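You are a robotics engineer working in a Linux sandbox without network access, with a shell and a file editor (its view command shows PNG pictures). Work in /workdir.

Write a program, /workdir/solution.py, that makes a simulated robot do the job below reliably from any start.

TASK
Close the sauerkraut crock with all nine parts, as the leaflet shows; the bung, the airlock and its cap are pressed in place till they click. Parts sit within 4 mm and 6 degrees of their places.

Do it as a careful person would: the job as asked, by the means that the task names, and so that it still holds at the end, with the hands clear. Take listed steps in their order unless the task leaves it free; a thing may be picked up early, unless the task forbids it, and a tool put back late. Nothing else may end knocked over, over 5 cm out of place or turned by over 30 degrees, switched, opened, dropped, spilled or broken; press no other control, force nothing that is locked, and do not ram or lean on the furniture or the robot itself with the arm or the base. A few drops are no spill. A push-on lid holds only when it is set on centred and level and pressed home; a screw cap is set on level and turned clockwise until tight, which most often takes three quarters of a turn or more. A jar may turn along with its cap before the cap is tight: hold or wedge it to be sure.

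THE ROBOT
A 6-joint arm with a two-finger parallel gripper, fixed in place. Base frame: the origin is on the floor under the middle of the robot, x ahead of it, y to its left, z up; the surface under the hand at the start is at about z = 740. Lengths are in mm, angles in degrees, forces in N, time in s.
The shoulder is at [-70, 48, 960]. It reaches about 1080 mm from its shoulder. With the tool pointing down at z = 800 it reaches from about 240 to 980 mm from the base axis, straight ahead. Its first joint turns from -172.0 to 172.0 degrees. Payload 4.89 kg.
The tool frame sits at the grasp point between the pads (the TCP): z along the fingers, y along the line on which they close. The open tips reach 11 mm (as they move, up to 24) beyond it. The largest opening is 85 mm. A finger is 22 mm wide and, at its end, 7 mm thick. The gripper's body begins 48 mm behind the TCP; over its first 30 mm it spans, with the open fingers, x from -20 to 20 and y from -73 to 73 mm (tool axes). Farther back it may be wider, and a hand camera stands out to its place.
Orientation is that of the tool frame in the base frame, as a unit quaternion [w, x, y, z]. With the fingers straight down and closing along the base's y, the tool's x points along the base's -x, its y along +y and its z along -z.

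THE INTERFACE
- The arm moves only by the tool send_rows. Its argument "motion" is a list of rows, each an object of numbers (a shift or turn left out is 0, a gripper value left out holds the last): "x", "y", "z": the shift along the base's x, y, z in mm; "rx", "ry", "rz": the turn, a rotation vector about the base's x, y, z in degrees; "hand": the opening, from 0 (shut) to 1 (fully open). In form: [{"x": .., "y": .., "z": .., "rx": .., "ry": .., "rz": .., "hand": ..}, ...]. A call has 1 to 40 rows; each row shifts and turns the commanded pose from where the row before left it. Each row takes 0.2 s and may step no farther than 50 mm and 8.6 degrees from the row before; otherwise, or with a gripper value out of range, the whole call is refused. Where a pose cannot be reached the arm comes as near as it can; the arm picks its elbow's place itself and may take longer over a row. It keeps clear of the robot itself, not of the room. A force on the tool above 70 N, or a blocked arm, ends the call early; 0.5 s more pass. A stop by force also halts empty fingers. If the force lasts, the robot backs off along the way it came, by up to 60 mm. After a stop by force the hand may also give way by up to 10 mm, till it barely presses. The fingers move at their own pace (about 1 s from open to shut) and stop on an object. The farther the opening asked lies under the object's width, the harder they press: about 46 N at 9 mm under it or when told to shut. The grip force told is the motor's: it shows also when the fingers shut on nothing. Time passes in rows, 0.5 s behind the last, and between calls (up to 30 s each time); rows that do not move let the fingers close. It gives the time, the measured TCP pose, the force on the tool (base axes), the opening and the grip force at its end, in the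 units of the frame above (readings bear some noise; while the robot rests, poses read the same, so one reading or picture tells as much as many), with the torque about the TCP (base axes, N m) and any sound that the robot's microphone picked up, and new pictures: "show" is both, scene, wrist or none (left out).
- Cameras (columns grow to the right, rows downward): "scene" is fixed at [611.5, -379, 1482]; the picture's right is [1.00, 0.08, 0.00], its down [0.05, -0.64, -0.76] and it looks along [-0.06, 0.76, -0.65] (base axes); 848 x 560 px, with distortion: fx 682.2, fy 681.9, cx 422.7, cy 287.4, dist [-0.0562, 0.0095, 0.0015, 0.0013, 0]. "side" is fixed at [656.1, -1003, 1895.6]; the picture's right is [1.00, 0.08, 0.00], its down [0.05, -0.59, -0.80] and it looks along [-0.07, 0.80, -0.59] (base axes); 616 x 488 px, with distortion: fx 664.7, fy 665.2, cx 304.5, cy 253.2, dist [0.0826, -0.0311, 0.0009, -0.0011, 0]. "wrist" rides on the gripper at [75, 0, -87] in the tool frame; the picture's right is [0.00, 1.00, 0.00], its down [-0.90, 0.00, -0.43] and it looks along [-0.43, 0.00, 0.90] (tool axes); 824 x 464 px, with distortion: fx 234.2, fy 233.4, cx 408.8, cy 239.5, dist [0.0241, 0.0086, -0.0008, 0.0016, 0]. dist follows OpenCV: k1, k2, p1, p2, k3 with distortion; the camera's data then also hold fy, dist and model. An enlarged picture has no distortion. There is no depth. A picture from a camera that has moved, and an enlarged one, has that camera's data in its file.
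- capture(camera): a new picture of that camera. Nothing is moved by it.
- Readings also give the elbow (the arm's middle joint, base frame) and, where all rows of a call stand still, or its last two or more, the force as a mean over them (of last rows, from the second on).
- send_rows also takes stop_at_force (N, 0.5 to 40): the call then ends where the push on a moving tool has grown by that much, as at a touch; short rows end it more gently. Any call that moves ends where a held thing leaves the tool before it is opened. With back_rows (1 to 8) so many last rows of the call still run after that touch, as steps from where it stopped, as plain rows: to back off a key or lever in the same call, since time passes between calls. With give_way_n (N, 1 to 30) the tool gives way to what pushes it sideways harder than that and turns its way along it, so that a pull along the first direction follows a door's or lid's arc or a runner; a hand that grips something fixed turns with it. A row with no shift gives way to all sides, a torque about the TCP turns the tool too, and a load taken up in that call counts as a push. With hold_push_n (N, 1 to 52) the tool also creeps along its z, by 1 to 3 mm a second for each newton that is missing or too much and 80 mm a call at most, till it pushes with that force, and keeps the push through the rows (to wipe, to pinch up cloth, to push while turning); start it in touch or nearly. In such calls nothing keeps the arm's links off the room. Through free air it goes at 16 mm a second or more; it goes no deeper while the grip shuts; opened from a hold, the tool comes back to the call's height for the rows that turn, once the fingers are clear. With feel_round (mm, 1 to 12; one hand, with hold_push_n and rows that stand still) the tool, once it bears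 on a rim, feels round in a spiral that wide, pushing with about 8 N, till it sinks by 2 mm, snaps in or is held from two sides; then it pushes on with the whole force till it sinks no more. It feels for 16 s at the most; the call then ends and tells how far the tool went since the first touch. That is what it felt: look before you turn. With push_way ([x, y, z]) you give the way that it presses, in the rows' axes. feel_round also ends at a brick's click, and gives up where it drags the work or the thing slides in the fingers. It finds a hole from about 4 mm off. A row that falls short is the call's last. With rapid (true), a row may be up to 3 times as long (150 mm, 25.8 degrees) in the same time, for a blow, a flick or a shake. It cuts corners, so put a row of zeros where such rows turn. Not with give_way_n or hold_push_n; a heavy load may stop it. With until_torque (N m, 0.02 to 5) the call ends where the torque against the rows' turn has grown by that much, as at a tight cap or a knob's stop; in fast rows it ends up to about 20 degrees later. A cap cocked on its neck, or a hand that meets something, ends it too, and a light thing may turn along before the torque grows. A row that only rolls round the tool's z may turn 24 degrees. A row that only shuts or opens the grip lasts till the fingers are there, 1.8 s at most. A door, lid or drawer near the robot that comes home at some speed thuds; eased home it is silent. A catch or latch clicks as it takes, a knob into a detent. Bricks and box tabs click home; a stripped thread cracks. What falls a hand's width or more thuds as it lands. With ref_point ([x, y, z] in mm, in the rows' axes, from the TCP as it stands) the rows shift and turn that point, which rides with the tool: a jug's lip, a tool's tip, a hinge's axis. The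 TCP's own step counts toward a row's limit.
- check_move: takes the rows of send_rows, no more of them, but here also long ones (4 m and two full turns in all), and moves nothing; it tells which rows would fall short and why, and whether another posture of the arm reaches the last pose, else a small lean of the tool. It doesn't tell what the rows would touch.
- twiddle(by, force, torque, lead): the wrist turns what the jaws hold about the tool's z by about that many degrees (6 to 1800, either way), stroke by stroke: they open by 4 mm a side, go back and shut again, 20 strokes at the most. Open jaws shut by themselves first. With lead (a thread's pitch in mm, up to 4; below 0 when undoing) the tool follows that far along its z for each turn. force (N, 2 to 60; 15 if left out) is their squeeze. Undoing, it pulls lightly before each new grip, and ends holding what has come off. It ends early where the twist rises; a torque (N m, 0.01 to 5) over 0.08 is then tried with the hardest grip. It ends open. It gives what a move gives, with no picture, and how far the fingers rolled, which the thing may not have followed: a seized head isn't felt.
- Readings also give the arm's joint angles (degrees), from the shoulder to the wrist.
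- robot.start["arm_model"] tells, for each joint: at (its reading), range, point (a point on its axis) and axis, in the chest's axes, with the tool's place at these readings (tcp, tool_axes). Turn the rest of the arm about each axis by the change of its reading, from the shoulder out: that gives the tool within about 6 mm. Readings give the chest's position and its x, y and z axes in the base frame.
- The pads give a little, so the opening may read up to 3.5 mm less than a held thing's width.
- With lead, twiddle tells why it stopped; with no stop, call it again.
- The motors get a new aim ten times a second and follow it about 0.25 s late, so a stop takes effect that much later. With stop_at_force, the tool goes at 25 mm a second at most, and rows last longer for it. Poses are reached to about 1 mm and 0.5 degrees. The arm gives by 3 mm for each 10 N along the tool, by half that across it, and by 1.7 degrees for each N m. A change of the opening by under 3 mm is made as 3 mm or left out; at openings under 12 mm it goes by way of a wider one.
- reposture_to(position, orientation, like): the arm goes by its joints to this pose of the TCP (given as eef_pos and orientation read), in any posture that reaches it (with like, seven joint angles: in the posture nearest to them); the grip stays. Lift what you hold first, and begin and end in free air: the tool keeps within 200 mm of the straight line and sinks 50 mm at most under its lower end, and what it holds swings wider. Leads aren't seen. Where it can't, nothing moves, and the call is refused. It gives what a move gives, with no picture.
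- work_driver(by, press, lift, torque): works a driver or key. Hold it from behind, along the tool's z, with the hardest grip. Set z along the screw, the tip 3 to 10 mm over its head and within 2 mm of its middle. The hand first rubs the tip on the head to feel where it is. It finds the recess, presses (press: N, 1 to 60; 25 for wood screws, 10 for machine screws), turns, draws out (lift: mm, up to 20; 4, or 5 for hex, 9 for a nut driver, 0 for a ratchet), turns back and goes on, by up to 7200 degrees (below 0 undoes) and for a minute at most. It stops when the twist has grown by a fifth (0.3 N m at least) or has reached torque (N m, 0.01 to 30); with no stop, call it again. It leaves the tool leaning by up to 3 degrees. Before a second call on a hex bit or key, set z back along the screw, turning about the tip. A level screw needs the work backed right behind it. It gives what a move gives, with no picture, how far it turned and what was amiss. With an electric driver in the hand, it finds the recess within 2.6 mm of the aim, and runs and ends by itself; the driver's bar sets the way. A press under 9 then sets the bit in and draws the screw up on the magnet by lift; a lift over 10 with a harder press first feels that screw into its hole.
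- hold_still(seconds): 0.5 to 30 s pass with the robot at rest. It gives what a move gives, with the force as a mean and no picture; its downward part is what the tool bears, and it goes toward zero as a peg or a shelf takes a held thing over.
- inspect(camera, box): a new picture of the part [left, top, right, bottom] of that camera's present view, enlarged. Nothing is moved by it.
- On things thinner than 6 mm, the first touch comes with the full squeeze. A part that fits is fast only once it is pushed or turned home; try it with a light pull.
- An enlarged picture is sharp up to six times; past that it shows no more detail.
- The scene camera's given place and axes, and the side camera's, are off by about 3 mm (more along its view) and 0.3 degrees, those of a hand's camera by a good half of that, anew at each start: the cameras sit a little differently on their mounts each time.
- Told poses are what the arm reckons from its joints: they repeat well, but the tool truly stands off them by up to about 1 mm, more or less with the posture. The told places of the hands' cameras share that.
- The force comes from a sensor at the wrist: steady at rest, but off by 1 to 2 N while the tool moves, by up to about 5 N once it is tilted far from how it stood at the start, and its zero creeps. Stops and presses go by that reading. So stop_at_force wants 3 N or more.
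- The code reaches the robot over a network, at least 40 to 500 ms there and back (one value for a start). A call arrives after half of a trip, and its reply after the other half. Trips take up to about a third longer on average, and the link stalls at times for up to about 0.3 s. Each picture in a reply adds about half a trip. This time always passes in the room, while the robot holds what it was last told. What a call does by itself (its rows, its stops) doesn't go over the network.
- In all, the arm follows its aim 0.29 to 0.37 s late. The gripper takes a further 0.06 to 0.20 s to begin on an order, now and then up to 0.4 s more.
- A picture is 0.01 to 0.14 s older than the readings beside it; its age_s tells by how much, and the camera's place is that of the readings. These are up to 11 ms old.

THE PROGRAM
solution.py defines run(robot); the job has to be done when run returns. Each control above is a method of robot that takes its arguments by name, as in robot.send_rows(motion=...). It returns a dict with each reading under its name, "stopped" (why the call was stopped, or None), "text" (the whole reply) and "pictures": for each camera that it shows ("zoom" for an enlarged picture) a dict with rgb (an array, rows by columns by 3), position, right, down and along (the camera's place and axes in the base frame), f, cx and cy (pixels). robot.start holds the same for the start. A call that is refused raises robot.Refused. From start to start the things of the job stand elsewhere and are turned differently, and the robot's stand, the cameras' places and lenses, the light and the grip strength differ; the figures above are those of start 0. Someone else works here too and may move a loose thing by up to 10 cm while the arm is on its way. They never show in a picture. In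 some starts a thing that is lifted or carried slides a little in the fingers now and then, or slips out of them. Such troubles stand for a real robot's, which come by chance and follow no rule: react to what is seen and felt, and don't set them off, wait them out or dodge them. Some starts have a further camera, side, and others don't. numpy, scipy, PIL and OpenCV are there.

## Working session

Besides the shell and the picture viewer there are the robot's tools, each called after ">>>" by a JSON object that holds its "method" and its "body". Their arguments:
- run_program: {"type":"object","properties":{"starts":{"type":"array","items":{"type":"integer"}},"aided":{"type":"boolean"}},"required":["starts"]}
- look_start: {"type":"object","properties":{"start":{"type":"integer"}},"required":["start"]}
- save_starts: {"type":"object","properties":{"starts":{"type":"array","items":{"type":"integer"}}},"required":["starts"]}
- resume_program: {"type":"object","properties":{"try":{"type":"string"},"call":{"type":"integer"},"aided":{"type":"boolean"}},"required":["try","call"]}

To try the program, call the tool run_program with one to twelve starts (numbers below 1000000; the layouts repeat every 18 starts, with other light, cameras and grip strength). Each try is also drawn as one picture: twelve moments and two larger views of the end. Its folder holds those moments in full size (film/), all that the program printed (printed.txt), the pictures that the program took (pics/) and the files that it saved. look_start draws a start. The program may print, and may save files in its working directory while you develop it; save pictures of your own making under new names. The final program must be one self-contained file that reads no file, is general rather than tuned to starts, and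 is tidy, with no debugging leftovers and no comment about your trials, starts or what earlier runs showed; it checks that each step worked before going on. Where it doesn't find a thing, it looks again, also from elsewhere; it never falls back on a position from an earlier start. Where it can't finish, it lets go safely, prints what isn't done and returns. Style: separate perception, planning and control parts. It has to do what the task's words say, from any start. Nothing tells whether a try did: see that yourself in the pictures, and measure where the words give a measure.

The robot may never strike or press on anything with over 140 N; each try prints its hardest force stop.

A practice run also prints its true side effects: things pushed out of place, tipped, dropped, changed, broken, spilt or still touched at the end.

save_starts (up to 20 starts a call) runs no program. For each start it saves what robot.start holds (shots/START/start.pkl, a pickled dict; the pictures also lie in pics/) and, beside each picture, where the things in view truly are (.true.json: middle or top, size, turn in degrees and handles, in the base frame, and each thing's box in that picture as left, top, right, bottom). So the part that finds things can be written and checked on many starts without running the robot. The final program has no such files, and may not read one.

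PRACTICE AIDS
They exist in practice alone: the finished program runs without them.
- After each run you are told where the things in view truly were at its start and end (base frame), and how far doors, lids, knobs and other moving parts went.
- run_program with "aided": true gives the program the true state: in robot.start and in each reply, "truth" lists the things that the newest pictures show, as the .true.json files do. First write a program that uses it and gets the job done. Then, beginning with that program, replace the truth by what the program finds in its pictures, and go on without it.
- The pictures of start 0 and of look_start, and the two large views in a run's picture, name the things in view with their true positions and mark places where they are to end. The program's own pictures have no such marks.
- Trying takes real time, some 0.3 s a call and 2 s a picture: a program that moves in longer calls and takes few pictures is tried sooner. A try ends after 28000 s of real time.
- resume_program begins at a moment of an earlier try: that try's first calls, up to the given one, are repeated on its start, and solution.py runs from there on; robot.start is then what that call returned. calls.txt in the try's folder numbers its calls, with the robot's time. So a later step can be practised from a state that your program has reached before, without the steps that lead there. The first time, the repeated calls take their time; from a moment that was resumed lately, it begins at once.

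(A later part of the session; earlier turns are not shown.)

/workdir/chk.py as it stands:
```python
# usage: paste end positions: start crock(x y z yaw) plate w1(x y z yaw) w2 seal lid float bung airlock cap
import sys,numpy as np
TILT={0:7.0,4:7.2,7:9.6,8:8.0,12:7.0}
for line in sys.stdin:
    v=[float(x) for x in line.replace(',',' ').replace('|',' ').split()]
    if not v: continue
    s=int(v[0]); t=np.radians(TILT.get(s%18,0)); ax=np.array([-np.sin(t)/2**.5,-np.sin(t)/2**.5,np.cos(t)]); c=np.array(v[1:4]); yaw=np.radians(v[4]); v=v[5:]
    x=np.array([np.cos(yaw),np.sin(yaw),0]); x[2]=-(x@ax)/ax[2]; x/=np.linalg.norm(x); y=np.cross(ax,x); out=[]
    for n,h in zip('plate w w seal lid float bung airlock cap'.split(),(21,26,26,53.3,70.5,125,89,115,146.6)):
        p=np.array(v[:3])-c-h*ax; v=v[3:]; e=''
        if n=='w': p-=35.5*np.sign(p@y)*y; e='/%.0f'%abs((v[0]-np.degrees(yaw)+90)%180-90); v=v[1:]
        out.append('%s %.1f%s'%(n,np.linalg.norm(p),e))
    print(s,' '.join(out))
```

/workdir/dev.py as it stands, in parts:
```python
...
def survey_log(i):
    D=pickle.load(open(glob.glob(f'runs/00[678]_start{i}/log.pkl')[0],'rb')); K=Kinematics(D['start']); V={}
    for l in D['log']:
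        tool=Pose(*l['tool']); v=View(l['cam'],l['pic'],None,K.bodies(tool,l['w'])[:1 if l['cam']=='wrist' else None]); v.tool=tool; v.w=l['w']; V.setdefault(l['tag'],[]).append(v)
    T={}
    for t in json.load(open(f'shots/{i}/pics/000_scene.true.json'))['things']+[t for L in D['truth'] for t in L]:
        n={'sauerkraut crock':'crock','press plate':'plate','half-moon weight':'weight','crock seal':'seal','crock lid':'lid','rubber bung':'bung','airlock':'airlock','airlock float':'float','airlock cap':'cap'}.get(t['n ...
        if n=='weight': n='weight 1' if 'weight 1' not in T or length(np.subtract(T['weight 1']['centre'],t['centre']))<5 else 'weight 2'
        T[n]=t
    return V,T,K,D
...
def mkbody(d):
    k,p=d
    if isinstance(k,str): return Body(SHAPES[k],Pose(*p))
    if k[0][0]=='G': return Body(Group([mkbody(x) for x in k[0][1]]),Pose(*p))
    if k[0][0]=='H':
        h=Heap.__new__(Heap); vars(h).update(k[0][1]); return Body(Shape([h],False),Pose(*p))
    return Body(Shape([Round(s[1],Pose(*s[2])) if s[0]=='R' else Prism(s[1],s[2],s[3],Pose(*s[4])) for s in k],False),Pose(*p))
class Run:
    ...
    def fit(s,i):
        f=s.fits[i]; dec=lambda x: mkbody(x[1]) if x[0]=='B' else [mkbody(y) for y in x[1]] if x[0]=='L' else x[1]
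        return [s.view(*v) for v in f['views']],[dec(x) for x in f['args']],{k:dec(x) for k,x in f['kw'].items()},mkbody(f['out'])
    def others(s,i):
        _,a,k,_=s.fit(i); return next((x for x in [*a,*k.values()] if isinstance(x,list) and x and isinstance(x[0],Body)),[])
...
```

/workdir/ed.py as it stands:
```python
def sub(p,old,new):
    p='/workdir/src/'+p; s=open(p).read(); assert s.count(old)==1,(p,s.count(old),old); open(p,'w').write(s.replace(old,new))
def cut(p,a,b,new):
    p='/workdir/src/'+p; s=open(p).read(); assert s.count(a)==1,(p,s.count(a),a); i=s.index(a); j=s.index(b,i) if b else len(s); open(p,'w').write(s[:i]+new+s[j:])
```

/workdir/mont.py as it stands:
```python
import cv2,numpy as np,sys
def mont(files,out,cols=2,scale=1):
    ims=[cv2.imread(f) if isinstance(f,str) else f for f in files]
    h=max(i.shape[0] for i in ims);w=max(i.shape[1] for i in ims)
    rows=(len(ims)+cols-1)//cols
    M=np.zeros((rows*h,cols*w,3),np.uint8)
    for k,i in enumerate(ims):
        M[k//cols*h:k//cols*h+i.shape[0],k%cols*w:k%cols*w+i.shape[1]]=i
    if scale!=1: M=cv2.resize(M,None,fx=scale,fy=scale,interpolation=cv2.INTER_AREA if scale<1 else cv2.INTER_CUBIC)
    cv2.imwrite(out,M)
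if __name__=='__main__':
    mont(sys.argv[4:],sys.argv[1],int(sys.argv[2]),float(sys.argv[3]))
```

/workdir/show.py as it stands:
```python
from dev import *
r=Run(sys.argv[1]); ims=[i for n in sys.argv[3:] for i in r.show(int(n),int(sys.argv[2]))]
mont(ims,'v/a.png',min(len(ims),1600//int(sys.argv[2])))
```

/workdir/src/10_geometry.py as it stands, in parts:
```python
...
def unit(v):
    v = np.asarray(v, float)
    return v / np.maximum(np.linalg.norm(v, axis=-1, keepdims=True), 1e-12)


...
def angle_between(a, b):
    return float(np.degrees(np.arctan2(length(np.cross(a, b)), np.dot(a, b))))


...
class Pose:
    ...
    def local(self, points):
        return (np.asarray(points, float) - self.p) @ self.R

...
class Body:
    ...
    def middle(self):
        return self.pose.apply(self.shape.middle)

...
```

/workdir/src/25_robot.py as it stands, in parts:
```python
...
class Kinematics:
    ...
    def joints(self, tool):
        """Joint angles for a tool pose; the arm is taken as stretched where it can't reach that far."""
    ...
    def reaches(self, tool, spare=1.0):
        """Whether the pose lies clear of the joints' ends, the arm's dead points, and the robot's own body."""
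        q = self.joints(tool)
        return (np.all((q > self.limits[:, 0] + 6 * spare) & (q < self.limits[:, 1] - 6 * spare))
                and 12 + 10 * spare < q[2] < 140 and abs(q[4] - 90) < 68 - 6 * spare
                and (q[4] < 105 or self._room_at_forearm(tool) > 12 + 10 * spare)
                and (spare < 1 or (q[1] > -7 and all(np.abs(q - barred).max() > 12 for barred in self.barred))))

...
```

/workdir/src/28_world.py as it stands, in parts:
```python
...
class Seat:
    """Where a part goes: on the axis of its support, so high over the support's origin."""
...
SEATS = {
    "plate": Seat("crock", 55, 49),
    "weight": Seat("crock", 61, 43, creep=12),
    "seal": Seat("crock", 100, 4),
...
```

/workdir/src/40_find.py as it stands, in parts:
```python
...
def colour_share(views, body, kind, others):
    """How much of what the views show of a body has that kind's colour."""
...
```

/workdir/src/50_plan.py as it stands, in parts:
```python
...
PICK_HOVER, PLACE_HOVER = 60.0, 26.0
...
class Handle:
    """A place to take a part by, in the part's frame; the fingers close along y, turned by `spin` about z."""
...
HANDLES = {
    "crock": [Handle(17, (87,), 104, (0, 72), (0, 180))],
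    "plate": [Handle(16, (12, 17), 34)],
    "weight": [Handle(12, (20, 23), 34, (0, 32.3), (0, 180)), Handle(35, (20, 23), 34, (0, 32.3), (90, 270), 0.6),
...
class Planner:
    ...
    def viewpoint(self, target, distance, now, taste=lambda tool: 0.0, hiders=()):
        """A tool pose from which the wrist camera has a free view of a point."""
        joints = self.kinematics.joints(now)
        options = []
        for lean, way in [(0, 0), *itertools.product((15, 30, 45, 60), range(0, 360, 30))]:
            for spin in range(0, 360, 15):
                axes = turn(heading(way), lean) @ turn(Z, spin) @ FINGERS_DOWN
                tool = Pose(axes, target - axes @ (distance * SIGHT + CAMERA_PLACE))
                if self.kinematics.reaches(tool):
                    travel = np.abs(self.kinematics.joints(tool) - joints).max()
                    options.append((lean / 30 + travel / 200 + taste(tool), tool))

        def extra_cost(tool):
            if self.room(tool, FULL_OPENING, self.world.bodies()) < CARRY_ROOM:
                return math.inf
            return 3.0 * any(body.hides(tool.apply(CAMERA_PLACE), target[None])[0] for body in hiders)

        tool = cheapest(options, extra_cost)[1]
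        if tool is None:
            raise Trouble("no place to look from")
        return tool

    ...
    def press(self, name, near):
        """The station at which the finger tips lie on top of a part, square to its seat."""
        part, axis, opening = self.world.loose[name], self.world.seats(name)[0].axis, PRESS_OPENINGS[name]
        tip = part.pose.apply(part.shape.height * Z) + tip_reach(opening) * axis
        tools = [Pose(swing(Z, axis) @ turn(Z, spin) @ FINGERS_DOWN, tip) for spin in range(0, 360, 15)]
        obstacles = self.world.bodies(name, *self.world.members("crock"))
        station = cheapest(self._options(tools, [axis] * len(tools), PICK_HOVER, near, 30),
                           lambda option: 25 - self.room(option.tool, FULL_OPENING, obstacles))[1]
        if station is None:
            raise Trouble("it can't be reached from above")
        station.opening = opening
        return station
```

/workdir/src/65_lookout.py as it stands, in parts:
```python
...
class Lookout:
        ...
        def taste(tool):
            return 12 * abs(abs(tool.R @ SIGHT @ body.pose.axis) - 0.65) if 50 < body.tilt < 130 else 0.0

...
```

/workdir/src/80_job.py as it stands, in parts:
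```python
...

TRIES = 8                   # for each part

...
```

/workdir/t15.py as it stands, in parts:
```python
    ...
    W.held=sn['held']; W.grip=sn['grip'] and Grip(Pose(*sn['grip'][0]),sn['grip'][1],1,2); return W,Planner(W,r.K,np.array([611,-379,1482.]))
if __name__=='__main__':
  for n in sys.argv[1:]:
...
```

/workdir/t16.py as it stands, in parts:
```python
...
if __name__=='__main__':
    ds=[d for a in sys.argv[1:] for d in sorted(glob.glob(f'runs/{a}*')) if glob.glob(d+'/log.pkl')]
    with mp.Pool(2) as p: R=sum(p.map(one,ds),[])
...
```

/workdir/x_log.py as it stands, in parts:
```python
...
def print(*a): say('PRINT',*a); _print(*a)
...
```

```bash
cd /workdir && export OMP_NUM_THREADS=1 && python3 - <<'E'
from ed import *
sub('25_robot.py','''(spare < 1 or (q[1] > -7 and all(np.abs(q - barred).max() > 12 for barred in self.barred))))''','''(spare < 1 or all(np.abs(q - barred).max() > 12 for barred in self.barred)))''')
sub('25_robot.py','''the arm's dead points, and the robot's own body."""''','''the arm's dead points and the forearm."""''')
sub('50_plan.py','''                    travel = np.abs(self.kinematics.joints(tool) - joints).max()
                    options.append((lean / 30 + travel / 200 + taste(tool), tool))
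''','''                    goal = self.kinematics.joints(tool)
                    cramp = max(0, -4 - goal[1]) / 2    # an upper arm that leans back comes near the robot's body
                    options.append((lean / 30 + np.abs(goal - joints).max() / 200 + cramp + taste(tool), tool))
''')
E
cat > t19.py <<'E'
from dev import *
for n in sys.argv[1:]:
    r=Run(n); out=[]
    S=[s for s in r.L['snaps'] if s['fn'] in('install','retire')]
    last={}
    for s in S:
        c=mkbody(s['loose']['crock']).pose; down=c.R.T@-Z; down[2]=0; down=unit(down); side=np.cross(Z,down)
        for k in s['seated']:
            b=mkbody(s['loose'][k]); o=c.local(b.middle); o[2]=0
            if 'weight' in k: o[1]-=np.sign(o[1])*35.5
            t='%.1f,%.1f'%(o@down,o@side)
            if k not in last or abs(o@down-last[k])>0.25: out.append(k[:2]+k[-1]+' '+t)
            last[k]=o@down
    print(n,'tilt %.1f'%angle_between(c.axis,Z),' | '.join(out))
    s=next(s for s in S if s['args']==['seal']); print('    ',{k:mkbody(s['loose'][k]).middle.round(1) for k in ('crock','plate','weight 1','weight 2')})
E
python3 t19.py 027_start72 027_start76 027_start79 027_start80 027_start84; grep -E "snap|thud" runs/027_start79/log.txt runs/027_start84/log.txt | cut -c1-200
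```

```text
027_start72 tilt 7.2 ple -0.3,-1.1 | we1 -0.9,0.0 | we2 -1.6,0.8 | we1 -1.6,0.1 | sel -0.9,0.1 | lid -0.5,-0.5 | bug -0.5,-0.6 | aik -0.6,-0.5 | flt 0.4,-0.2 | cap -0.7,-0.8
     {'crock': array([520.7, 354.5, 800.2]), 'plate': array([518.4, 353.7, 819.8]), 'weight 1': array([497.9, 381.4, 826.6]), 'weight 2': array([541.9, 324.7, 824.7])}
027_start76 tilt 6.1 ple -0.6,-2.0 | we1 -1.1,0.8 | we2 -1.2,0.1 | we1 -0.7,1.0 | sel 0.3,0.8 | lid -0.5,-0.0 | bug -0.3,-0.2 | aik 0.0,-0.2 | flt 1.0,0.0 | aik 0.4,0.9
     {'crock': array([459.4, 271. , 800.4]), 'plate': array([456.8, 271.2, 820.2]), 'weight 1': array([428.3, 287.4, 824.5]), 'weight 2': array([488.2, 250.8, 827.3])}
027_start79 tilt 9.5 ple -0.1,0.8 | we1 -2.7,0.5 | we2 -2.1,0.3 | sel 0.2,0.1 | lid -1.0,1.2 | bug -1.0,1.3 | aik -0.8,0.5 | flt 0.1,0.7 | cap -1.0,0.3
     {'crock': array([446.9, 390.5, 803.6]), 'plate': array([445. , 387.5, 825. ]), 'weight 1': array([472.1, 412.3, 835.4]), 'weight 2': array([419.4, 365.5, 823.3])}
027_start80 tilt 8.5 ple -0.4,0.0 | we1 -0.7,1.0 | we2 -2.0,-0.4 | we1 -0.4,0.6 | sel -0.4,0.1 | lid -0.9,0.4 | bug -1.0,0.4 | bug -0.7,0.8 | aik -1.4,0.3 | flt 0.3,-0.3 | cap -1.4,0.4
     {'crock': array([504.1, 315.4, 801.1]), 'plate': array([502.3, 313.5, 822.9]), 'weight 1': array([481. , 341.1, 827.9]), 'weight 2': array([523.8, 286. , 826.3])}
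027_start84 tilt 6.9 ple 0.2,0.2 | we1 -1.5,-0.1 | we2 -0.9,-1.0 | sel -0.6,-0.0 | lid -0.6,-0.4 | bug -0.5,-0.4 | aik -0.6,-0.1 | flt -1.2,1.0 | cap -0.4,0.4
     {'crock': array([584.2, 292.8, 800.3]), 'plate': array([582.3, 290.5, 821.8]), 'weight 1': array([615.3, 306.9, 829.9]), 'weight 2': array([550.3, 276.2, 821.3])}
runs/027_start79/log.txt:   #213 t482.6 rows 3 [ 0.1  0.3 -2.5]   -> [433.3 376.7 927.3] F [-5.9 -8.1 36.1] w 8.90 0.40 stopped in row 3: the force on the tool passed its limit at 70 N (the readings a
runs/027_start79/log.txt:   #256 t579.7 rows 3 [ 0.2 -0.1 -2.5]   -> [430.4 367.4 972.9] F [-0.3 -9.1 29.1] w 23.50 4.80  {'heard': 'snap'}
runs/027_start79/log.txt:   #329 t729.8 rows 3 [ 0.2  0.2 -2.5]   -> [426.3 368.6 977.5] F [-3.9 -3.8 24.7] w 14.30 0.90  {'heard': 'snap'}
runs/027_start84/log.txt:   #237 t498.0 rows 3 [ 0.1  0.2 -2.5]   -> [573.  282.4 924.6] F [-2.2 -1.6 19.1] w 8.70 0.00  {'heard': 'snap'}
runs/027_start84/log.txt:   #285 t594.9 rows 3 [ 0.1  0.1 -2.5]   -> [571.3 277.3 971.7] F [-3.8 -2.8 19.5] w 24.10 2.40  {'heard': 'snap'}
runs/027_start84/log.txt:   #363 t752.6 rows 3 [ 0.   0.  -2.5]   -> [569.5 276.9 975.7] F [-6.1 -2.5 24.9] w 13.90 0.40  {'heard': 'snap'}
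```

```bash
cd /workdir && python3 - <<'E'
from ed import *
sub('28_world.py','Seat("crock", 61, 43, creep=12)','Seat("crock", 61, 43, creep=17)')
sub('28_world.py','Seat("crock", 55, 49)','Seat("crock", 55, 49, creep=8)')
sub('50_plan.py','[axis] * len(tools), PICK_HOVER, near, 30)','[axis] * len(tools), 40, near, 30)')
sub('50_plan.py','''    "crock": [Handle(17, (87,), 104, (0, 72), (0, 180))],
''','')
sub('80_job.py','TRIES = 8 ','TRIES = 10')
E
grep -n "TRIES =" src/80_job.py; python3 build.py x_log.py
```

```text
5:TRIES = 10                  # for each part
2346 lines
```

>>> {"method": "run_program", "body": {"starts": [74,75,90,94,97,98,102,115]}}

```text
start 74: the program ran to its end; ended at 303 s after 171 calls; force stops 0; side effects: none; picture: runs/028_start74/film.png
truly, at the start (base frame, mm): sauerkraut crock middle [417.0, 559.0, 804.0], turned -45.0 degrees; press plate middle [338.0, 734.0, 770.0], turned -45.0 degrees; half-moon weight middle [264.0, 446.0, 763.0], turned 29.0 degrees; half-moon weight middle [260.0, 861.0, 769.0], turned -45.0 degrees; crock seal middle [166.0, 746.0, 757.0], turned -45.0 degrees; crock lid middle [691.0, 431.0, 770.0], turned -106.0 degrees; airlock float middle [483.0, 243.0, 757.0], turned 15.0 degrees; rubber bung middle [661.0, 149.0, 754.0], turned -139.0 degrees; airlock middle [568.0, 345.0, 770.0], turned -66.0 degrees; airlock cap middle [594.0, 188.0, 758.0], turned 20.0 degrees
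truly, at the end (base frame, mm): sauerkraut crock middle [417.0, 559.0, 804.0], turned -45.0 degrees; press plate middle [417.0, 558.0, 825.0], turned -104.0 degrees; half-moon weight middle [217.0, 483.0, 757.0], turned 19.0 degrees; half-moon weight middle [260.0, 861.0, 769.0], turned -45.0 degrees; crock seal middle [166.0, 746.0, 757.0], turned -45.0 degrees; crock lid middle [691.0, 431.0, 770.0], turned -106.0 degrees; airlock float middle [483.0, 243.0, 757.0], turned 15.0 degrees; rubber bung middle [661.0, 149.0, 754.0], turned -139.0 degrees; airlock middle [568.0, 345.0, 770.0], turned -66.0 degrees; airlock cap middle [594.0, 188.0, 758.0], turned 20.0 degrees
weight 1: it has been moved
weight 1: the fingers didn't close on it as they should
weight 1: the fingers didn't close on it as they should
weight 1: the fingers didn't close on it as they should
weight 1: the fingers met something
weight 1: the fingers met something
weight 1: the fingers met something
weight 1: the fingers met something
weight 1: the fingers met something
weight 1: the fingers met something
Stopping: gave up on the weight 1.
Not done: weight 1, weight 2, seal, lid, bung, airlock, float, cap.

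start 75: the program ran to its end; ended at 624 s after 369 calls; force stops 0; side effects: none; picture: runs/028_start75/film.png
truly, at the start (base frame, mm): sauerkraut crock middle [597.0, 550.0, 804.0], turned 87.0 degrees; press plate middle [515.0, 769.0, 770.0], turned -45.0 degrees; half-moon weight middle [363.0, 550.0, 762.0], turned -134.0 degrees; half-moon weight middle [437.0, 897.0, 769.0], turned -45.0 degrees; crock seal middle [343.0, 781.0, 757.0], turned -45.0 degrees; crock lid middle [896.0, 373.0, 770.0], turned -68.0 degrees; airlock float middle [687.0, 391.0, 769.0], turned -106.0 degrees; rubber bung middle [820.0, 262.0, 764.0], turned 139.0 degrees; airlock middle [763.0, 126.0, 758.0], turned 67.0 degrees; airlock cap middle [622.0, 303.0, 746.0], turned 33.0 degrees
truly, at the end (base frame, mm): sauerkraut crock middle [597.0, 550.0, 804.0], turned 87.0 degrees; press plate middle [597.0, 551.0, 825.0], turned -62.0 degrees; half-moon weight middle [632.0, 548.0, 830.0], turned -93.0 degrees; half-moon weight middle [560.0, 551.0, 830.0], turned 86.0 degrees; crock seal middle [597.0, 550.0, 857.0], turned -57.0 degrees; crock lid middle [596.0, 550.0, 874.0], turned -145.0 degrees; airlock float middle [595.0, 550.0, 929.0], turned -98.0 degrees; rubber bung middle [596.0, 550.0, 893.0], turned 161.0 degrees; airlock middle [596.0, 550.0, 919.0], turned -69.0 degrees; airlock cap middle [596.0, 550.0, 951.0], turned 23.0 degrees
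lid: stopped in row 5: the held thing left the tool; the commanded pose is now the measured one
The crock is closed.

start 90: the program ran to its end; ended at 657 s after 394 calls; force stops 0; side effects: none; picture: runs/028_start90/film.png
truly, at the start (base frame, mm): sauerkraut crock middle [521.0, 354.0, 800.0], turned -143.0 degrees; press plate middle [515.0, 699.0, 770.0], turned -45.0 degrees; half-moon weight middle [603.0, 550.0, 769.0], turned -11.0 degrees; half-moon weight middle [392.0, 814.0, 769.0], turned 80.0 degrees; crock seal middle [348.0, 595.0, 757.0], turned -172.0 degrees; crock lid middle [948.0, 344.0, 770.0], turned -25.0 degrees; airlock float middle [658.0, 289.0, 769.0], turned -153.0 degrees; rubber bung middle [852.0, 128.0, 752.0], turned -116.0 degrees; airlock middle [702.0, 332.0, 770.0], turned 140.0 degrees; airlock cap middle [740.0, 153.0, 752.0], turned -73.0 degrees; green work board middle [615.0, 502.0, 754.0], turned -45.0 degrees
truly, at the end (base frame, mm): sauerkraut crock middle [521.0, 354.0, 800.0], turned -143.0 degrees; press plate middle [519.0, 352.0, 821.0], turned -73.0 degrees; half-moon weight middle [498.0, 381.0, 827.0], turned 36.0 degrees; half-moon weight middle [539.0, 322.0, 825.0], turned -144.0 degrees; crock seal middle [517.0, 349.0, 854.0], turned 137.0 degrees; crock lid middle [514.0, 347.0, 870.0], turned 106.0 degrees; airlock float middle [508.0, 343.0, 924.0], turned 167.0 degrees; rubber bung middle [513.0, 346.0, 889.0], turned -53.0 degrees; airlock middle [510.0, 343.0, 915.0], turned 38.0 degrees; airlock cap middle [508.0, 340.0, 946.0], turned 14.0 degrees; green work board middle [615.0, 502.0, 754.0], turned -45.0 degrees
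plate: the fingers didn't close on it as they should
plate: it isn't where it was; looking again
The crock is closed.

start 94: the program ran to its end; ended at 626 s after 350 calls; force stops 0; side effects: none; picture: runs/028_start94/film.png
truly, at the start (base frame, mm): sauerkraut crock middle [459.0, 271.0, 800.0], turned 58.0 degrees; press plate middle [556.0, 476.0, 770.0], turned 68.0 degrees; half-moon weight middle [375.0, 450.0, 769.0], turned 130.0 degrees; half-moon weight middle [402.0, 720.0, 769.0], turned -45.0 degrees; crock seal middle [308.0, 605.0, 757.0], turned -45.0 degrees; crock lid middle [762.0, 342.0, 770.0], turned 167.0 degrees; airlock float middle [672.0, 214.0, 769.0], turned -109.0 degrees; rubber bung middle [706.0, 33.0, 752.0], turned 41.0 degrees; airlock middle [688.0, 101.0, 770.0], turned -88.0 degrees; airlock cap middle [791.0, 44.0, 758.0], turned 72.0 degrees; green work board middle [580.0, 396.0, 754.0], turned -45.0 degrees
truly, at the end (base frame, mm): sauerkraut crock middle [459.0, 271.0, 800.0], turned 58.0 degrees; press plate middle [456.0, 268.0, 821.0], turned 68.0 degrees; half-moon weight middle [427.0, 287.0, 825.0], turned 58.0 degrees; half-moon weight middle [486.0, 250.0, 827.0], turned -121.0 degrees; crock seal middle [455.0, 267.0, 853.0], turned -76.0 degrees; crock lid middle [454.0, 266.0, 870.0], turned 152.0 degrees; airlock float middle [449.0, 261.0, 924.0], turned -85.0 degrees; rubber bung middle [452.0, 264.0, 889.0], turned 62.0 degrees; airlock middle [450.0, 262.0, 915.0], turned -43.0 degrees; airlock cap middle [447.0, 259.0, 946.0], turned 67.0 degrees; green work board middle [580.0, 396.0, 754.0], turned -45.0 degrees
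airlock: it isn't where it was; looking again
The crock is closed.

start 97: the program ran to its end; ended at 679 s after 332 calls; force stops 0; side effects: none; picture: runs/028_start97/film.png
truly, at the start (base frame, mm): sauerkraut crock middle [446.0, 391.0, 803.0], turned 131.0 degrees; press plate middle [539.0, 567.0, 770.0], turned 69.0 degrees; half-moon weight middle [346.0, 581.0, 769.0], turned 46.0 degrees; half-moon weight middle [331.0, 861.0, 769.0], turned -45.0 degrees; crock seal middle [237.0, 746.0, 757.0], turned -45.0 degrees; crock lid middle [802.0, 421.0, 770.0], turned -70.0 degrees; airlock float middle [605.0, 200.0, 757.0], turned -175.0 degrees; rubber bung middle [631.0, 261.0, 764.0], turned 116.0 degrees; airlock middle [657.0, 355.0, 770.0], turned 150.0 degrees; airlock cap middle [492.0, 221.0, 746.0], turned -55.0 degrees; green work board middle [509.0, 538.0, 754.0], turned -45.0 degrees
truly, at the end (base frame, mm): sauerkraut crock middle [445.0, 390.0, 803.0], turned 131.0 degrees; press plate middle [442.0, 386.0, 824.0], turned 96.0 degrees; half-moon weight middle [467.0, 410.0, 834.0], turned -48.0 degrees; half-moon weight middle [416.0, 363.0, 823.0], turned 132.0 degrees; crock seal middle [438.0, 384.0, 856.0], turned -87.0 degrees; crock lid middle [437.0, 382.0, 873.0], turned 40.0 degrees; airlock float middle [429.0, 374.0, 926.0], turned 179.0 degrees; rubber bung middle [435.0, 380.0, 891.0], turned 142.0 degrees; airlock middle [432.0, 377.0, 917.0], turned -13.0 degrees; airlock cap middle [428.0, 373.0, 948.0], turned -67.0 degrees; green work board middle [509.0, 538.0, 754.0], turned -45.0 degrees
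The crock is closed.

start 98: the program ran to its end; ended at 654 s after 336 calls; force stops 0; side effects: none; picture: runs/028_start98/film.png
truly, at the start (base frame, mm): sauerkraut crock middle [505.0, 315.0, 802.0], turned 35.0 degrees; press plate middle [515.0, 628.0, 770.0], turned -45.0 degrees; half-moon weight middle [357.0, 419.0, 762.0], turned 28.0 degrees; half-moon weight middle [437.0, 755.0, 769.0], turned -45.0 degrees; crock seal middle [343.0, 640.0, 757.0], turned -45.0 degrees; crock lid middle [846.0, 357.0, 770.0], turned -16.0 degrees; airlock float middle [898.0, 100.0, 757.0], turned -45.0 degrees; rubber bung middle [681.0, 223.0, 764.0], turned -18.0 degrees; airlock middle [867.0, 58.0, 758.0], turned -33.0 degrees; airlock cap middle [643.0, 77.0, 746.0], turned -170.0 degrees
truly, at the end (base frame, mm): sauerkraut crock middle [504.0, 315.0, 802.0], turned 35.0 degrees; press plate middle [501.0, 313.0, 822.0], turned -56.0 degrees; half-moon weight middle [481.0, 341.0, 828.0], turned 35.0 degrees; half-moon weight middle [521.0, 283.0, 826.0], turned -145.0 degrees; crock seal middle [499.0, 309.0, 854.0], turned -58.0 degrees; crock lid middle [498.0, 308.0, 871.0], turned -67.0 degrees; airlock float middle [491.0, 303.0, 925.0], turned -32.0 degrees; rubber bung middle [496.0, 306.0, 890.0], turned -17.0 degrees; airlock middle [494.0, 304.0, 916.0], turned 32.0 degrees; airlock cap middle [490.0, 300.0, 947.0], turned -145.0 degrees
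The crock is closed.

start 102: the program ran to its end; ended at 630 s after 370 calls; force stops 0; side effects: none; picture: runs/028_start102/film.png
truly, at the start (base frame, mm): sauerkraut crock middle [585.0, 293.0, 801.0], turned 116.0 degrees; press plate middle [550.0, 663.0, 770.0], turned -45.0 degrees; half-moon weight middle [463.0, 425.0, 765.0], turned -153.0 degrees; half-moon weight middle [472.0, 791.0, 769.0], turned -45.0 degrees; crock seal middle [301.0, 613.0, 757.0], turned 142.0 degrees; crock lid middle [853.0, 393.0, 770.0], turned -133.0 degrees; airlock float middle [903.0, 95.0, 750.0], turned -134.0 degrees; rubber bung middle [742.0, 122.0, 752.0], turned -132.0 degrees; airlock middle [868.0, 196.0, 770.0], turned -34.0 degrees; airlock cap middle [812.0, 94.0, 754.0], turned -78.0 degrees
truly, at the end (base frame, mm): sauerkraut crock middle [585.0, 292.0, 801.0], turned 116.0 degrees; press plate middle [581.0, 290.0, 821.0], turned -61.0 degrees; half-moon weight middle [614.0, 305.0, 831.0], turned -63.0 degrees; half-moon weight middle [551.0, 274.0, 822.0], turned 118.0 degrees; crock seal middle [580.0, 287.0, 854.0], turned 99.0 degrees; crock lid middle [579.0, 286.0, 871.0], turned -136.0 degrees; airlock float middle [573.0, 282.0, 925.0], turned -172.0 degrees; rubber bung middle [577.0, 285.0, 889.0], turned 9.0 degrees; airlock middle [575.0, 282.0, 915.0], turned -13.0 degrees; airlock cap middle [572.0, 279.0, 947.0], turned 34.0 degrees
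weight 2: it doesn't go in
airlock: it has been moved
airlock: it isn't where it was; looking again
The crock is closed.

start 115: the program ran to its end; ended at 764 s after 394 calls; force stops 0; side effects: none; picture: runs/028_start115/film.png
truly, at the start (base frame, mm): sauerkraut crock middle [446.0, 391.0, 803.0], turned 131.0 degrees; press plate middle [539.0, 567.0, 770.0], turned 69.0 degrees; half-moon weight middle [346.0, 581.0, 769.0], turned 46.0 degrees; half-moon weight middle [331.0, 861.0, 769.0], turned -45.0 degrees; crock seal middle [237.0, 746.0, 757.0], turned -45.0 degrees; crock lid middle [803.0, 421.0, 770.0], turned -70.0 degrees; airlock float middle [605.0, 200.0, 757.0], turned -175.0 degrees; rubber bung middle [631.0, 261.0, 764.0], turned 116.0 degrees; airlock middle [657.0, 355.0, 770.0], turned 150.0 degrees; airlock cap middle [492.0, 221.0, 746.0], turned -55.0 degrees; green work board middle [509.0, 537.0, 754.0], turned -45.0 degrees
truly, at the end (base frame, mm): sauerkraut crock middle [445.0, 390.0, 803.0], turned 131.0 degrees; press plate middle [441.0, 385.0, 823.0], turned 64.0 degrees; half-moon weight middle [469.0, 410.0, 834.0], turned -50.0 degrees; half-moon weight middle [414.0, 363.0, 823.0], turned 130.0 degrees; crock seal middle [438.0, 383.0, 856.0], turned -46.0 degrees; crock lid middle [437.0, 382.0, 873.0], turned -107.0 degrees; airlock float middle [428.0, 374.0, 926.0], turned -114.0 degrees; rubber bung middle [435.0, 380.0, 891.0], turned 91.0 degrees; airlock middle [432.0, 377.0, 917.0], turned 63.0 degrees; airlock cap middle [428.0, 373.0, 948.0], turned -15.0 degrees; green work board middle [509.0, 538.0, 754.0], turned -45.0 degrees
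weight 1: it doesn't go in
weight 2: it doesn't go in
weight 1: it doesn't go in
The crock is closed.
```

```bash
cd /workdir && export OMP_NUM_THREADS=1 && python3 chk.py <<'E'
90 521 354 800 -143 | 519 352 821 | 498 381 827 36 | 539 322 825 -144 | 517 349 854 | 514 347 870 | 508 343 924 | 513 346 889 | 510 343 915 | 508 340 946
94 459 271 800 58 | 456 268 821 | 427 287 825 58 | 486 250 827 -121 | 455 267 853 | 454 266 870 | 449 261 924 | 452 264 889 | 450 262 915 | 447 259 946
97 445 390 803 131 | 442 386 824 | 467 410 834 -48 | 416 363 823 132 | 438 384 856 | 437 382 873 | 429 374 926 | 435 380 891 | 432 377 917 | 428 373 948
98 504 315 802 35 | 501 313 822 | 481 341 828 35 | 521 283 826 -145 | 499 309 854 | 498 308 871 | 491 303 925 | 496 306 890 | 494 304 916 | 490 300 947
102 585 292 801 116 | 581 290 821 | 614 305 831 -63 | 551 274 822 118 | 580 287 854 | 579 286 871 | 573 282 925 | 577 285 889 | 575 282 915 | 572 279 947
115 445 390 803 131 | 441 385 823 | 469 410 834 -50 | 414 363 823 130 | 438 383 856 | 437 382 873 | 428 374 926 | 435 380 891 | 432 377 917 | 428 373 948
E
awk '/^install weight 1/{f=1} f' runs/028_start74/log.txt | grep -E "fit|TROUBLE|TOUCH|hand 2\.|hand 25" | cut -c1-170 | head -24;  echo; awk '/^install weight 1/{f=1} f' runs/028_start115/log.txt | grep -B7 -m2 "TROUBLE in put" | cut -c1-170; grep -B5 -m1 "TROUBLE in put" runs/028_start102/log.txt | cut -c1-170
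```

```text
90 plate 0.3 w 1.3/1 w 1.9/1 seal 1.3 lid 1.3 float 2.2 bung 0.8 airlock 1.8 cap 1.5
94 plate 1.6 w 0.7/0 w 0.8/1 seal 1.0 lid 1.8 float 1.5 bung 1.4 airlock 1.9 cap 1.5
97 plate 1.6 w 1.5/1 w 1.2/1 seal 0.9 lid 0.7 float 1.8 bung 0.7 airlock 1.0 cap 0.6
98 plate 1.2 w 0.7/0 w 1.3/0 seal 1.1 lid 1.2 float 1.1 bung 0.8 airlock 1.4 cap 0.7
102 plate 2.4 w 0.5/1 w 0.8/2 seal 0.6 lid 0.1 float 1.5 bung 0.8 airlock 0.2 cap 0.7
115 plate 3.0 w 0.8/1 w 1.8/1 seal 1.1 lid 0.7 float 2.6 bung 0.7 airlock 1.0 cap 0.6
  fit31 recognise weight v [25, 26] 0.44 [0.65, 0.22] mid [264.6 448.2 757. ] tilt 6.4 yaw 29.0 
  fit32 fit_body weight v [25, 26, 27, 28] 0.33 [0.5, 0.79, 0.0, 0.04] mid [262.9 449.2 757.2] tilt 7.4 yaw 28.9 moved [-1.7  1.1  0.2] 1.2deg
TROUBLE in confirm it has been moved
  fit33 recognise weight v [29, 30] 0.42 [0.44, 0.4] mid [271.8 470.5 759.2] tilt 13.0 yaw 135.0 
  fit34 fit_body weight v [29, 30, 31, 32] 0.41 [0.44, 0.41, 0.41, 0.4] mid [272.1 471.2 758.1] tilt 12.9 yaw 135.2 moved [ 0.4  0.6 -1. ] 0.3deg
   #64 t132.6 rows 3 [0. 0. 0.] hand 25.0  -> [276.4 475.3 784.9] F [-0.2 -0.7  0.1] w 25.10 0.00  
TROUBLE in take the fingers didn't close on it as they should
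  fit35 recognise weight v [33, 34] 0.38 [0.36, 0.4] mid [266.2 478.6 755.2] tilt 12.7 yaw 135.2 
  fit36 fit_body weight v [33, 34, 35, 36] 0.39 [0.36, 0.4, 0.41, 0.4] mid [266.3 478.1 756.1] tilt 12.6 yaw 135.2 moved [ 0.1 -0.4  0.9] 0.1deg
   #79 t156.6 rows 3 [0. 0. 0.] hand 25.0  -> [270.2 481.6 784.1] F [ 0.5 -0.4 -0. ] w 25.10 0.00  
TROUBLE in take the fingers didn't close on it as they should
  fit37 recognise weight v [37, 38] 0.39 [0.45, 0.33] mid [263.9 484.4 751.3] tilt 16.1 yaw 135.2 
  fit38 fit_body weight v [37, 38, 39, 40] 0.38 [0.37, 0.39, 0.37, 0.38] mid [262.5 483.4 752.1] tilt 12.7 yaw 135.2 moved [-1.4 -1.   0.8] 3.5deg
   #94 t179.8 rows 3 [0. 0. 0.] hand 25.0  -> [266.5 487.1 781.6] F [-0.1 -0.8  3.8] w 25.10 0.70  
TROUBLE in take the fingers didn't close on it as they should
  fit39 recognise weight v [41, 42] 0.42 [0.42, 0.41] mid [260.9 486.9 743.4] tilt 1.2 yaw 135.3 
  fit40 fit_body weight v [41, 42, 43, 44] 0.40 [0.41, 0.41, 0.39, 0.38] mid [261.3 486.6 745.4] tilt 1.0 yaw 135.2 moved [ 0.4 -0.3  2.1] 0.2deg
   #107 t200.2 rows 11 [ -0.   -0.6 -40.3]  {'stop_at_force': 6} -> [264.3 488.8 777.5] F [ 1.3 -0.9  1.5] w 53.20 0.10 TOUCH 
TROUBLE in take the fingers met something
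  fit41 recognise weight v [45, 46] 0.42 [0.43, 0.42] mid [260.1 488.2 742.2] tilt 1.1 yaw 135.3 
  fit42 fit_body weight v [45, 46, 47, 48] 0.40 [0.42, 0.42, 0.39, 0.38] mid [261.3 486.7 745.2] tilt 1.0 yaw 135.3 moved [ 1.2 -1.4  3.1] 0.1deg
   #119 t219.0 rows 11 [ -1.1   0.2 -40.6]  {'stop_at_force': 6} -> [264.4 489.  777.8] F [ 0.7 -0.6  1.5] w 53.20 0.00 TOUCH 
TROUBLE in take the fingers met something
  fit43 recognise weight v [49, 50] 0.42 [0.43, 0.4] mid [260.4 488.  742.2] tilt 1.0 yaw 135.1 

   #69 t154.2 rows 19 [ 107.7 -179.1   75.1]   -> [457.6 399.3 931. ] F [-0.2  0.  -2.4] w 12.10 45.10  
see_at_seat weight 1 [call 69, cpu 77]
  fit33 fit_body other v [29, 30] 0.61 [0.59, 0.63] mid [445.3 390.4 803.7] tilt 9.5 yaw 130.6 moved [-0.9 -1.2 -0. ] 0.5deg
  fit34 fit_body weight v [29, 30] 0.71 [0.73, 0.69] mid [462.6 405.  904.8] tilt 8.5 yaw -49.8 moved [-1.   0.5  0.5] 1.8deg
   #72 t157.1 rows 4 [  2.2   0.5 -19. ]   -> [459.7 400.4 912.3] F [-0.3  0.  -1.6] w 12.10 45.10  
   #73 t158.6 rows 3 [ 0.1 -0.5 -0.2]   -> [459.8 399.5 912.2] F [-0.2  0.  -2.2] w 12.10 44.90  
   #74 t161.1 rows 18 [  5.1   5.3 -42.6]  {'stop_at_force': 4} -> [461.5 401.8 898.6] F [-1.  -1.3 -3.1] w 12.10 45.20 TOUCH 
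TROUBLE in put it doesn't go in
--
  fit42 fit_body other v [39, 40] 0.70 [0.73, 0.67] mid [445.5 391.1 803.8] tilt 9.8 yaw 130.6 moved [0.2 0.9 0.1] 0.2deg
  fit43 fit_body weight v [39, 40] 0.68 [0.71, 0.65] mid [409.1 357.3 892.2] tilt 9.7 yaw 130.8 moved [-0.7  0.8 -0.4] 0.7deg
   #108 t243.1 rows 4 [  2.7   3.7 -18. ]   -> [408.3 362.7 904.6] F [ 0.4  0.3 -2.5] w 12.10 44.40  
   #109 t244.6 rows 3 [ 0.1 -0.3  0.1]   -> [408.3 362.7 904.7] F [ 0.3  0.2 -2.5] w 12.10 44.50  
   #110 t246.1 rows 3 [ 0.1 -0.3  0.1]   -> [408.4 361.6 905.3] F [ 0.2  0.1 -2.4] w 12.10 43.80  
   #111 t247.6 rows 3 [ 0.1  0.5 -0.4]   -> [408.6 362.8 904.3] F [ 0.1  0.3 -2.6] w 12.10 44.40  
   #112 t250.3 rows 17 [  5.    4.7 -41.9]  {'stop_at_force': 4} -> [411.1 365.1 884.8] F [ 0.   0.1 -2.3] w 12.10 43.90 TOUCH 
TROUBLE in put it doesn't go in
  fit40 fit_body other v [37, 38] 0.67 [0.73, 0.61] mid [584.8 293.8 801.4] tilt 7.2 yaw 117.2 moved [-0.3  0.9  0.3] 0.1deg
  fit41 fit_body weight v [37, 38] 0.74 [0.84, 0.63] mid [548.6 271.9 891. ] tilt 7.3 yaw 117.5 moved [ 0.   0.7 -0.5] 1.0deg
   #94 t194.0 rows 4 [ -0.4   0.5 -17.1]   -> [549.  270.2 901.2] F [ 0.1 -0.2 -0.8] w 36.00 61.90  
   #95 t195.3 rows 3 [-0.5  0.4  0.2]   -> [548.1 270.4 901.5] F [ 0.1 -0.1 -1.2] w 36.00 61.30  
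   #96 t198.3 rows 18 [  3.9   4.3 -42.6]  {'stop_at_force': 4} -> [550.3 273.2 878.5] F [ 0.2 -0.2 -1.4] w 36.00 61.80 TOUCH 
TROUBLE in put it doesn't go in
```

```bash
cd /workdir && export OMP_NUM_THREADS=1 && cat > t20.py <<'E'
from dev import *
import multiprocessing as mp
def one(d):
    r=Run(d); out=[]; S=r.L['snaps']
    for i,f in enumerate(r.fits):
        k=f['out'][0]
        if f['fn']!='recognise' or not isinstance(k,str) or f['score']<0.36: continue
        j=max(n for n,s in enumerate(S) if s['nfit']<=i); sn=S[j]
        if sn['fn']!='study' or 'gains' not in sn: continue
        V,a,kw,b=r.fit(i); o=r.others(i)
        for v in V: v.gains=sn['gains'][v.camera]
        out.append((k,f['score'],colour_share(V,b,k,o),d[5:].replace('_start','/'),i))
    return out
if __name__=='__main__':
    ds=[d for a in sys.argv[1:] for d in sorted(glob.glob(f'runs/{a}*')) if glob.glob(d+'/log.pkl')]
    with mp.Pool(2) as p: R=sum(p.map(one,ds),[])
    for k in sorted({x[0] for x in R}):
        A=[x for x in R if x[0]==k]; s=np.array([x[1] for x in A]); c=np.array([x[2] for x in A])
        print(k,len(A),'score pct',np.percentile(s,[5,25,50]),'colour pct',np.percentile(c,[0,5,25,50]))
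        print('    low:',' | '.join('%.2f c%.2f %s#%d'%x[1:] for x in sorted(A,key=lambda x:x[1]) if x[1]<0.54)[:900])
E
python3 t20.py 022 024 025 027 028; python3 show.py 028_start74 400 33 39
```

```text
airlock 41 score pct [0.53 0.58 0.62] colour pct [0.52 0.66 0.82 0.87]
    low: 0.37 c0.52 024/47#119 | 0.53 c0.87 028/115#88 | 0.53 c0.83 025/66#82
bung 56 score pct [0.57 0.64 0.69] colour pct [0.01 0.1  0.32 0.45]
    low: 0.51 c0.69 027/76#72 | 0.54 c0.12 025/67#72
cap 48 score pct [0.64 0.69 0.74] colour pct [0.4  0.47 0.72 0.78]
    low: 0.51 c0.73 027/76#71
crock 43 score pct [0.55 0.6  0.64] colour pct [0.17 0.18 0.22 0.24]
    low: 0.52 c0.23 024/36#88
float 47 score pct [0.55 0.67 0.71] colour pct [0.53 0.63 0.7  0.8 ]
    low: 0.52 c0.70 025/66#97
lid 45 score pct [0.63 0.68 0.69] colour pct [0.33 0.38 0.47 0.53]
    low: 
plate 48 score pct [0.69 0.71 0.74] colour pct [0.21 0.33 0.45 0.59]
    low: 
seal 44 score pct [0.51 0.54 0.58] colour pct [0.15 0.18 0.33 0.42]
    low: 0.51 c0.58 024/36#71 | 0.51 c0.34 022/70#54 | 0.51 c0.60 024/36#68 | 0.52 c0.24 022/70#57 | 0.52 c0.55 024/36#65 | 0.52 c0.52 025/65#52 | 0.54 c0.33 024/47#72 | 0.54 c0.65 025/66#55
weight 143 score pct [0.42 0.62 0.7 ] colour pct [0.25 0.42 0.64 0.75]
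    low: 0.38 c0.60 024/42#49 | 0.38 c0.40 028/74#35 | 0.39 c0.45 028/74#37 | 0.41 c0.69 024/42#58 | 0.41 c0.93 024/42#47 | 0.41 c0.42 028/74#49 | 0.41 c0.43 028/74#47 | 0.42 c0.42 028/74#43 | 0.42 c0.41 028/74#39 | 0.42 c0.25 028/74#33 | 0.42 c0.43 028/74#41 | 0.42 c0.42 028/74#45 | 0.44 c0.92 028/74#31 | 0.47 c0.94 024/42#56 | 0.47 c0.95 024/42#60 | 0.48 c0.93 028/90#34 | 0.49 c0.92 022/56#31 | 0.49 c0.91 024/42#54 | 0.49 c0.37 024/42#51 | 0.53 c0.93 027/76#31 | 0.54 c0.90 027/72#36
```

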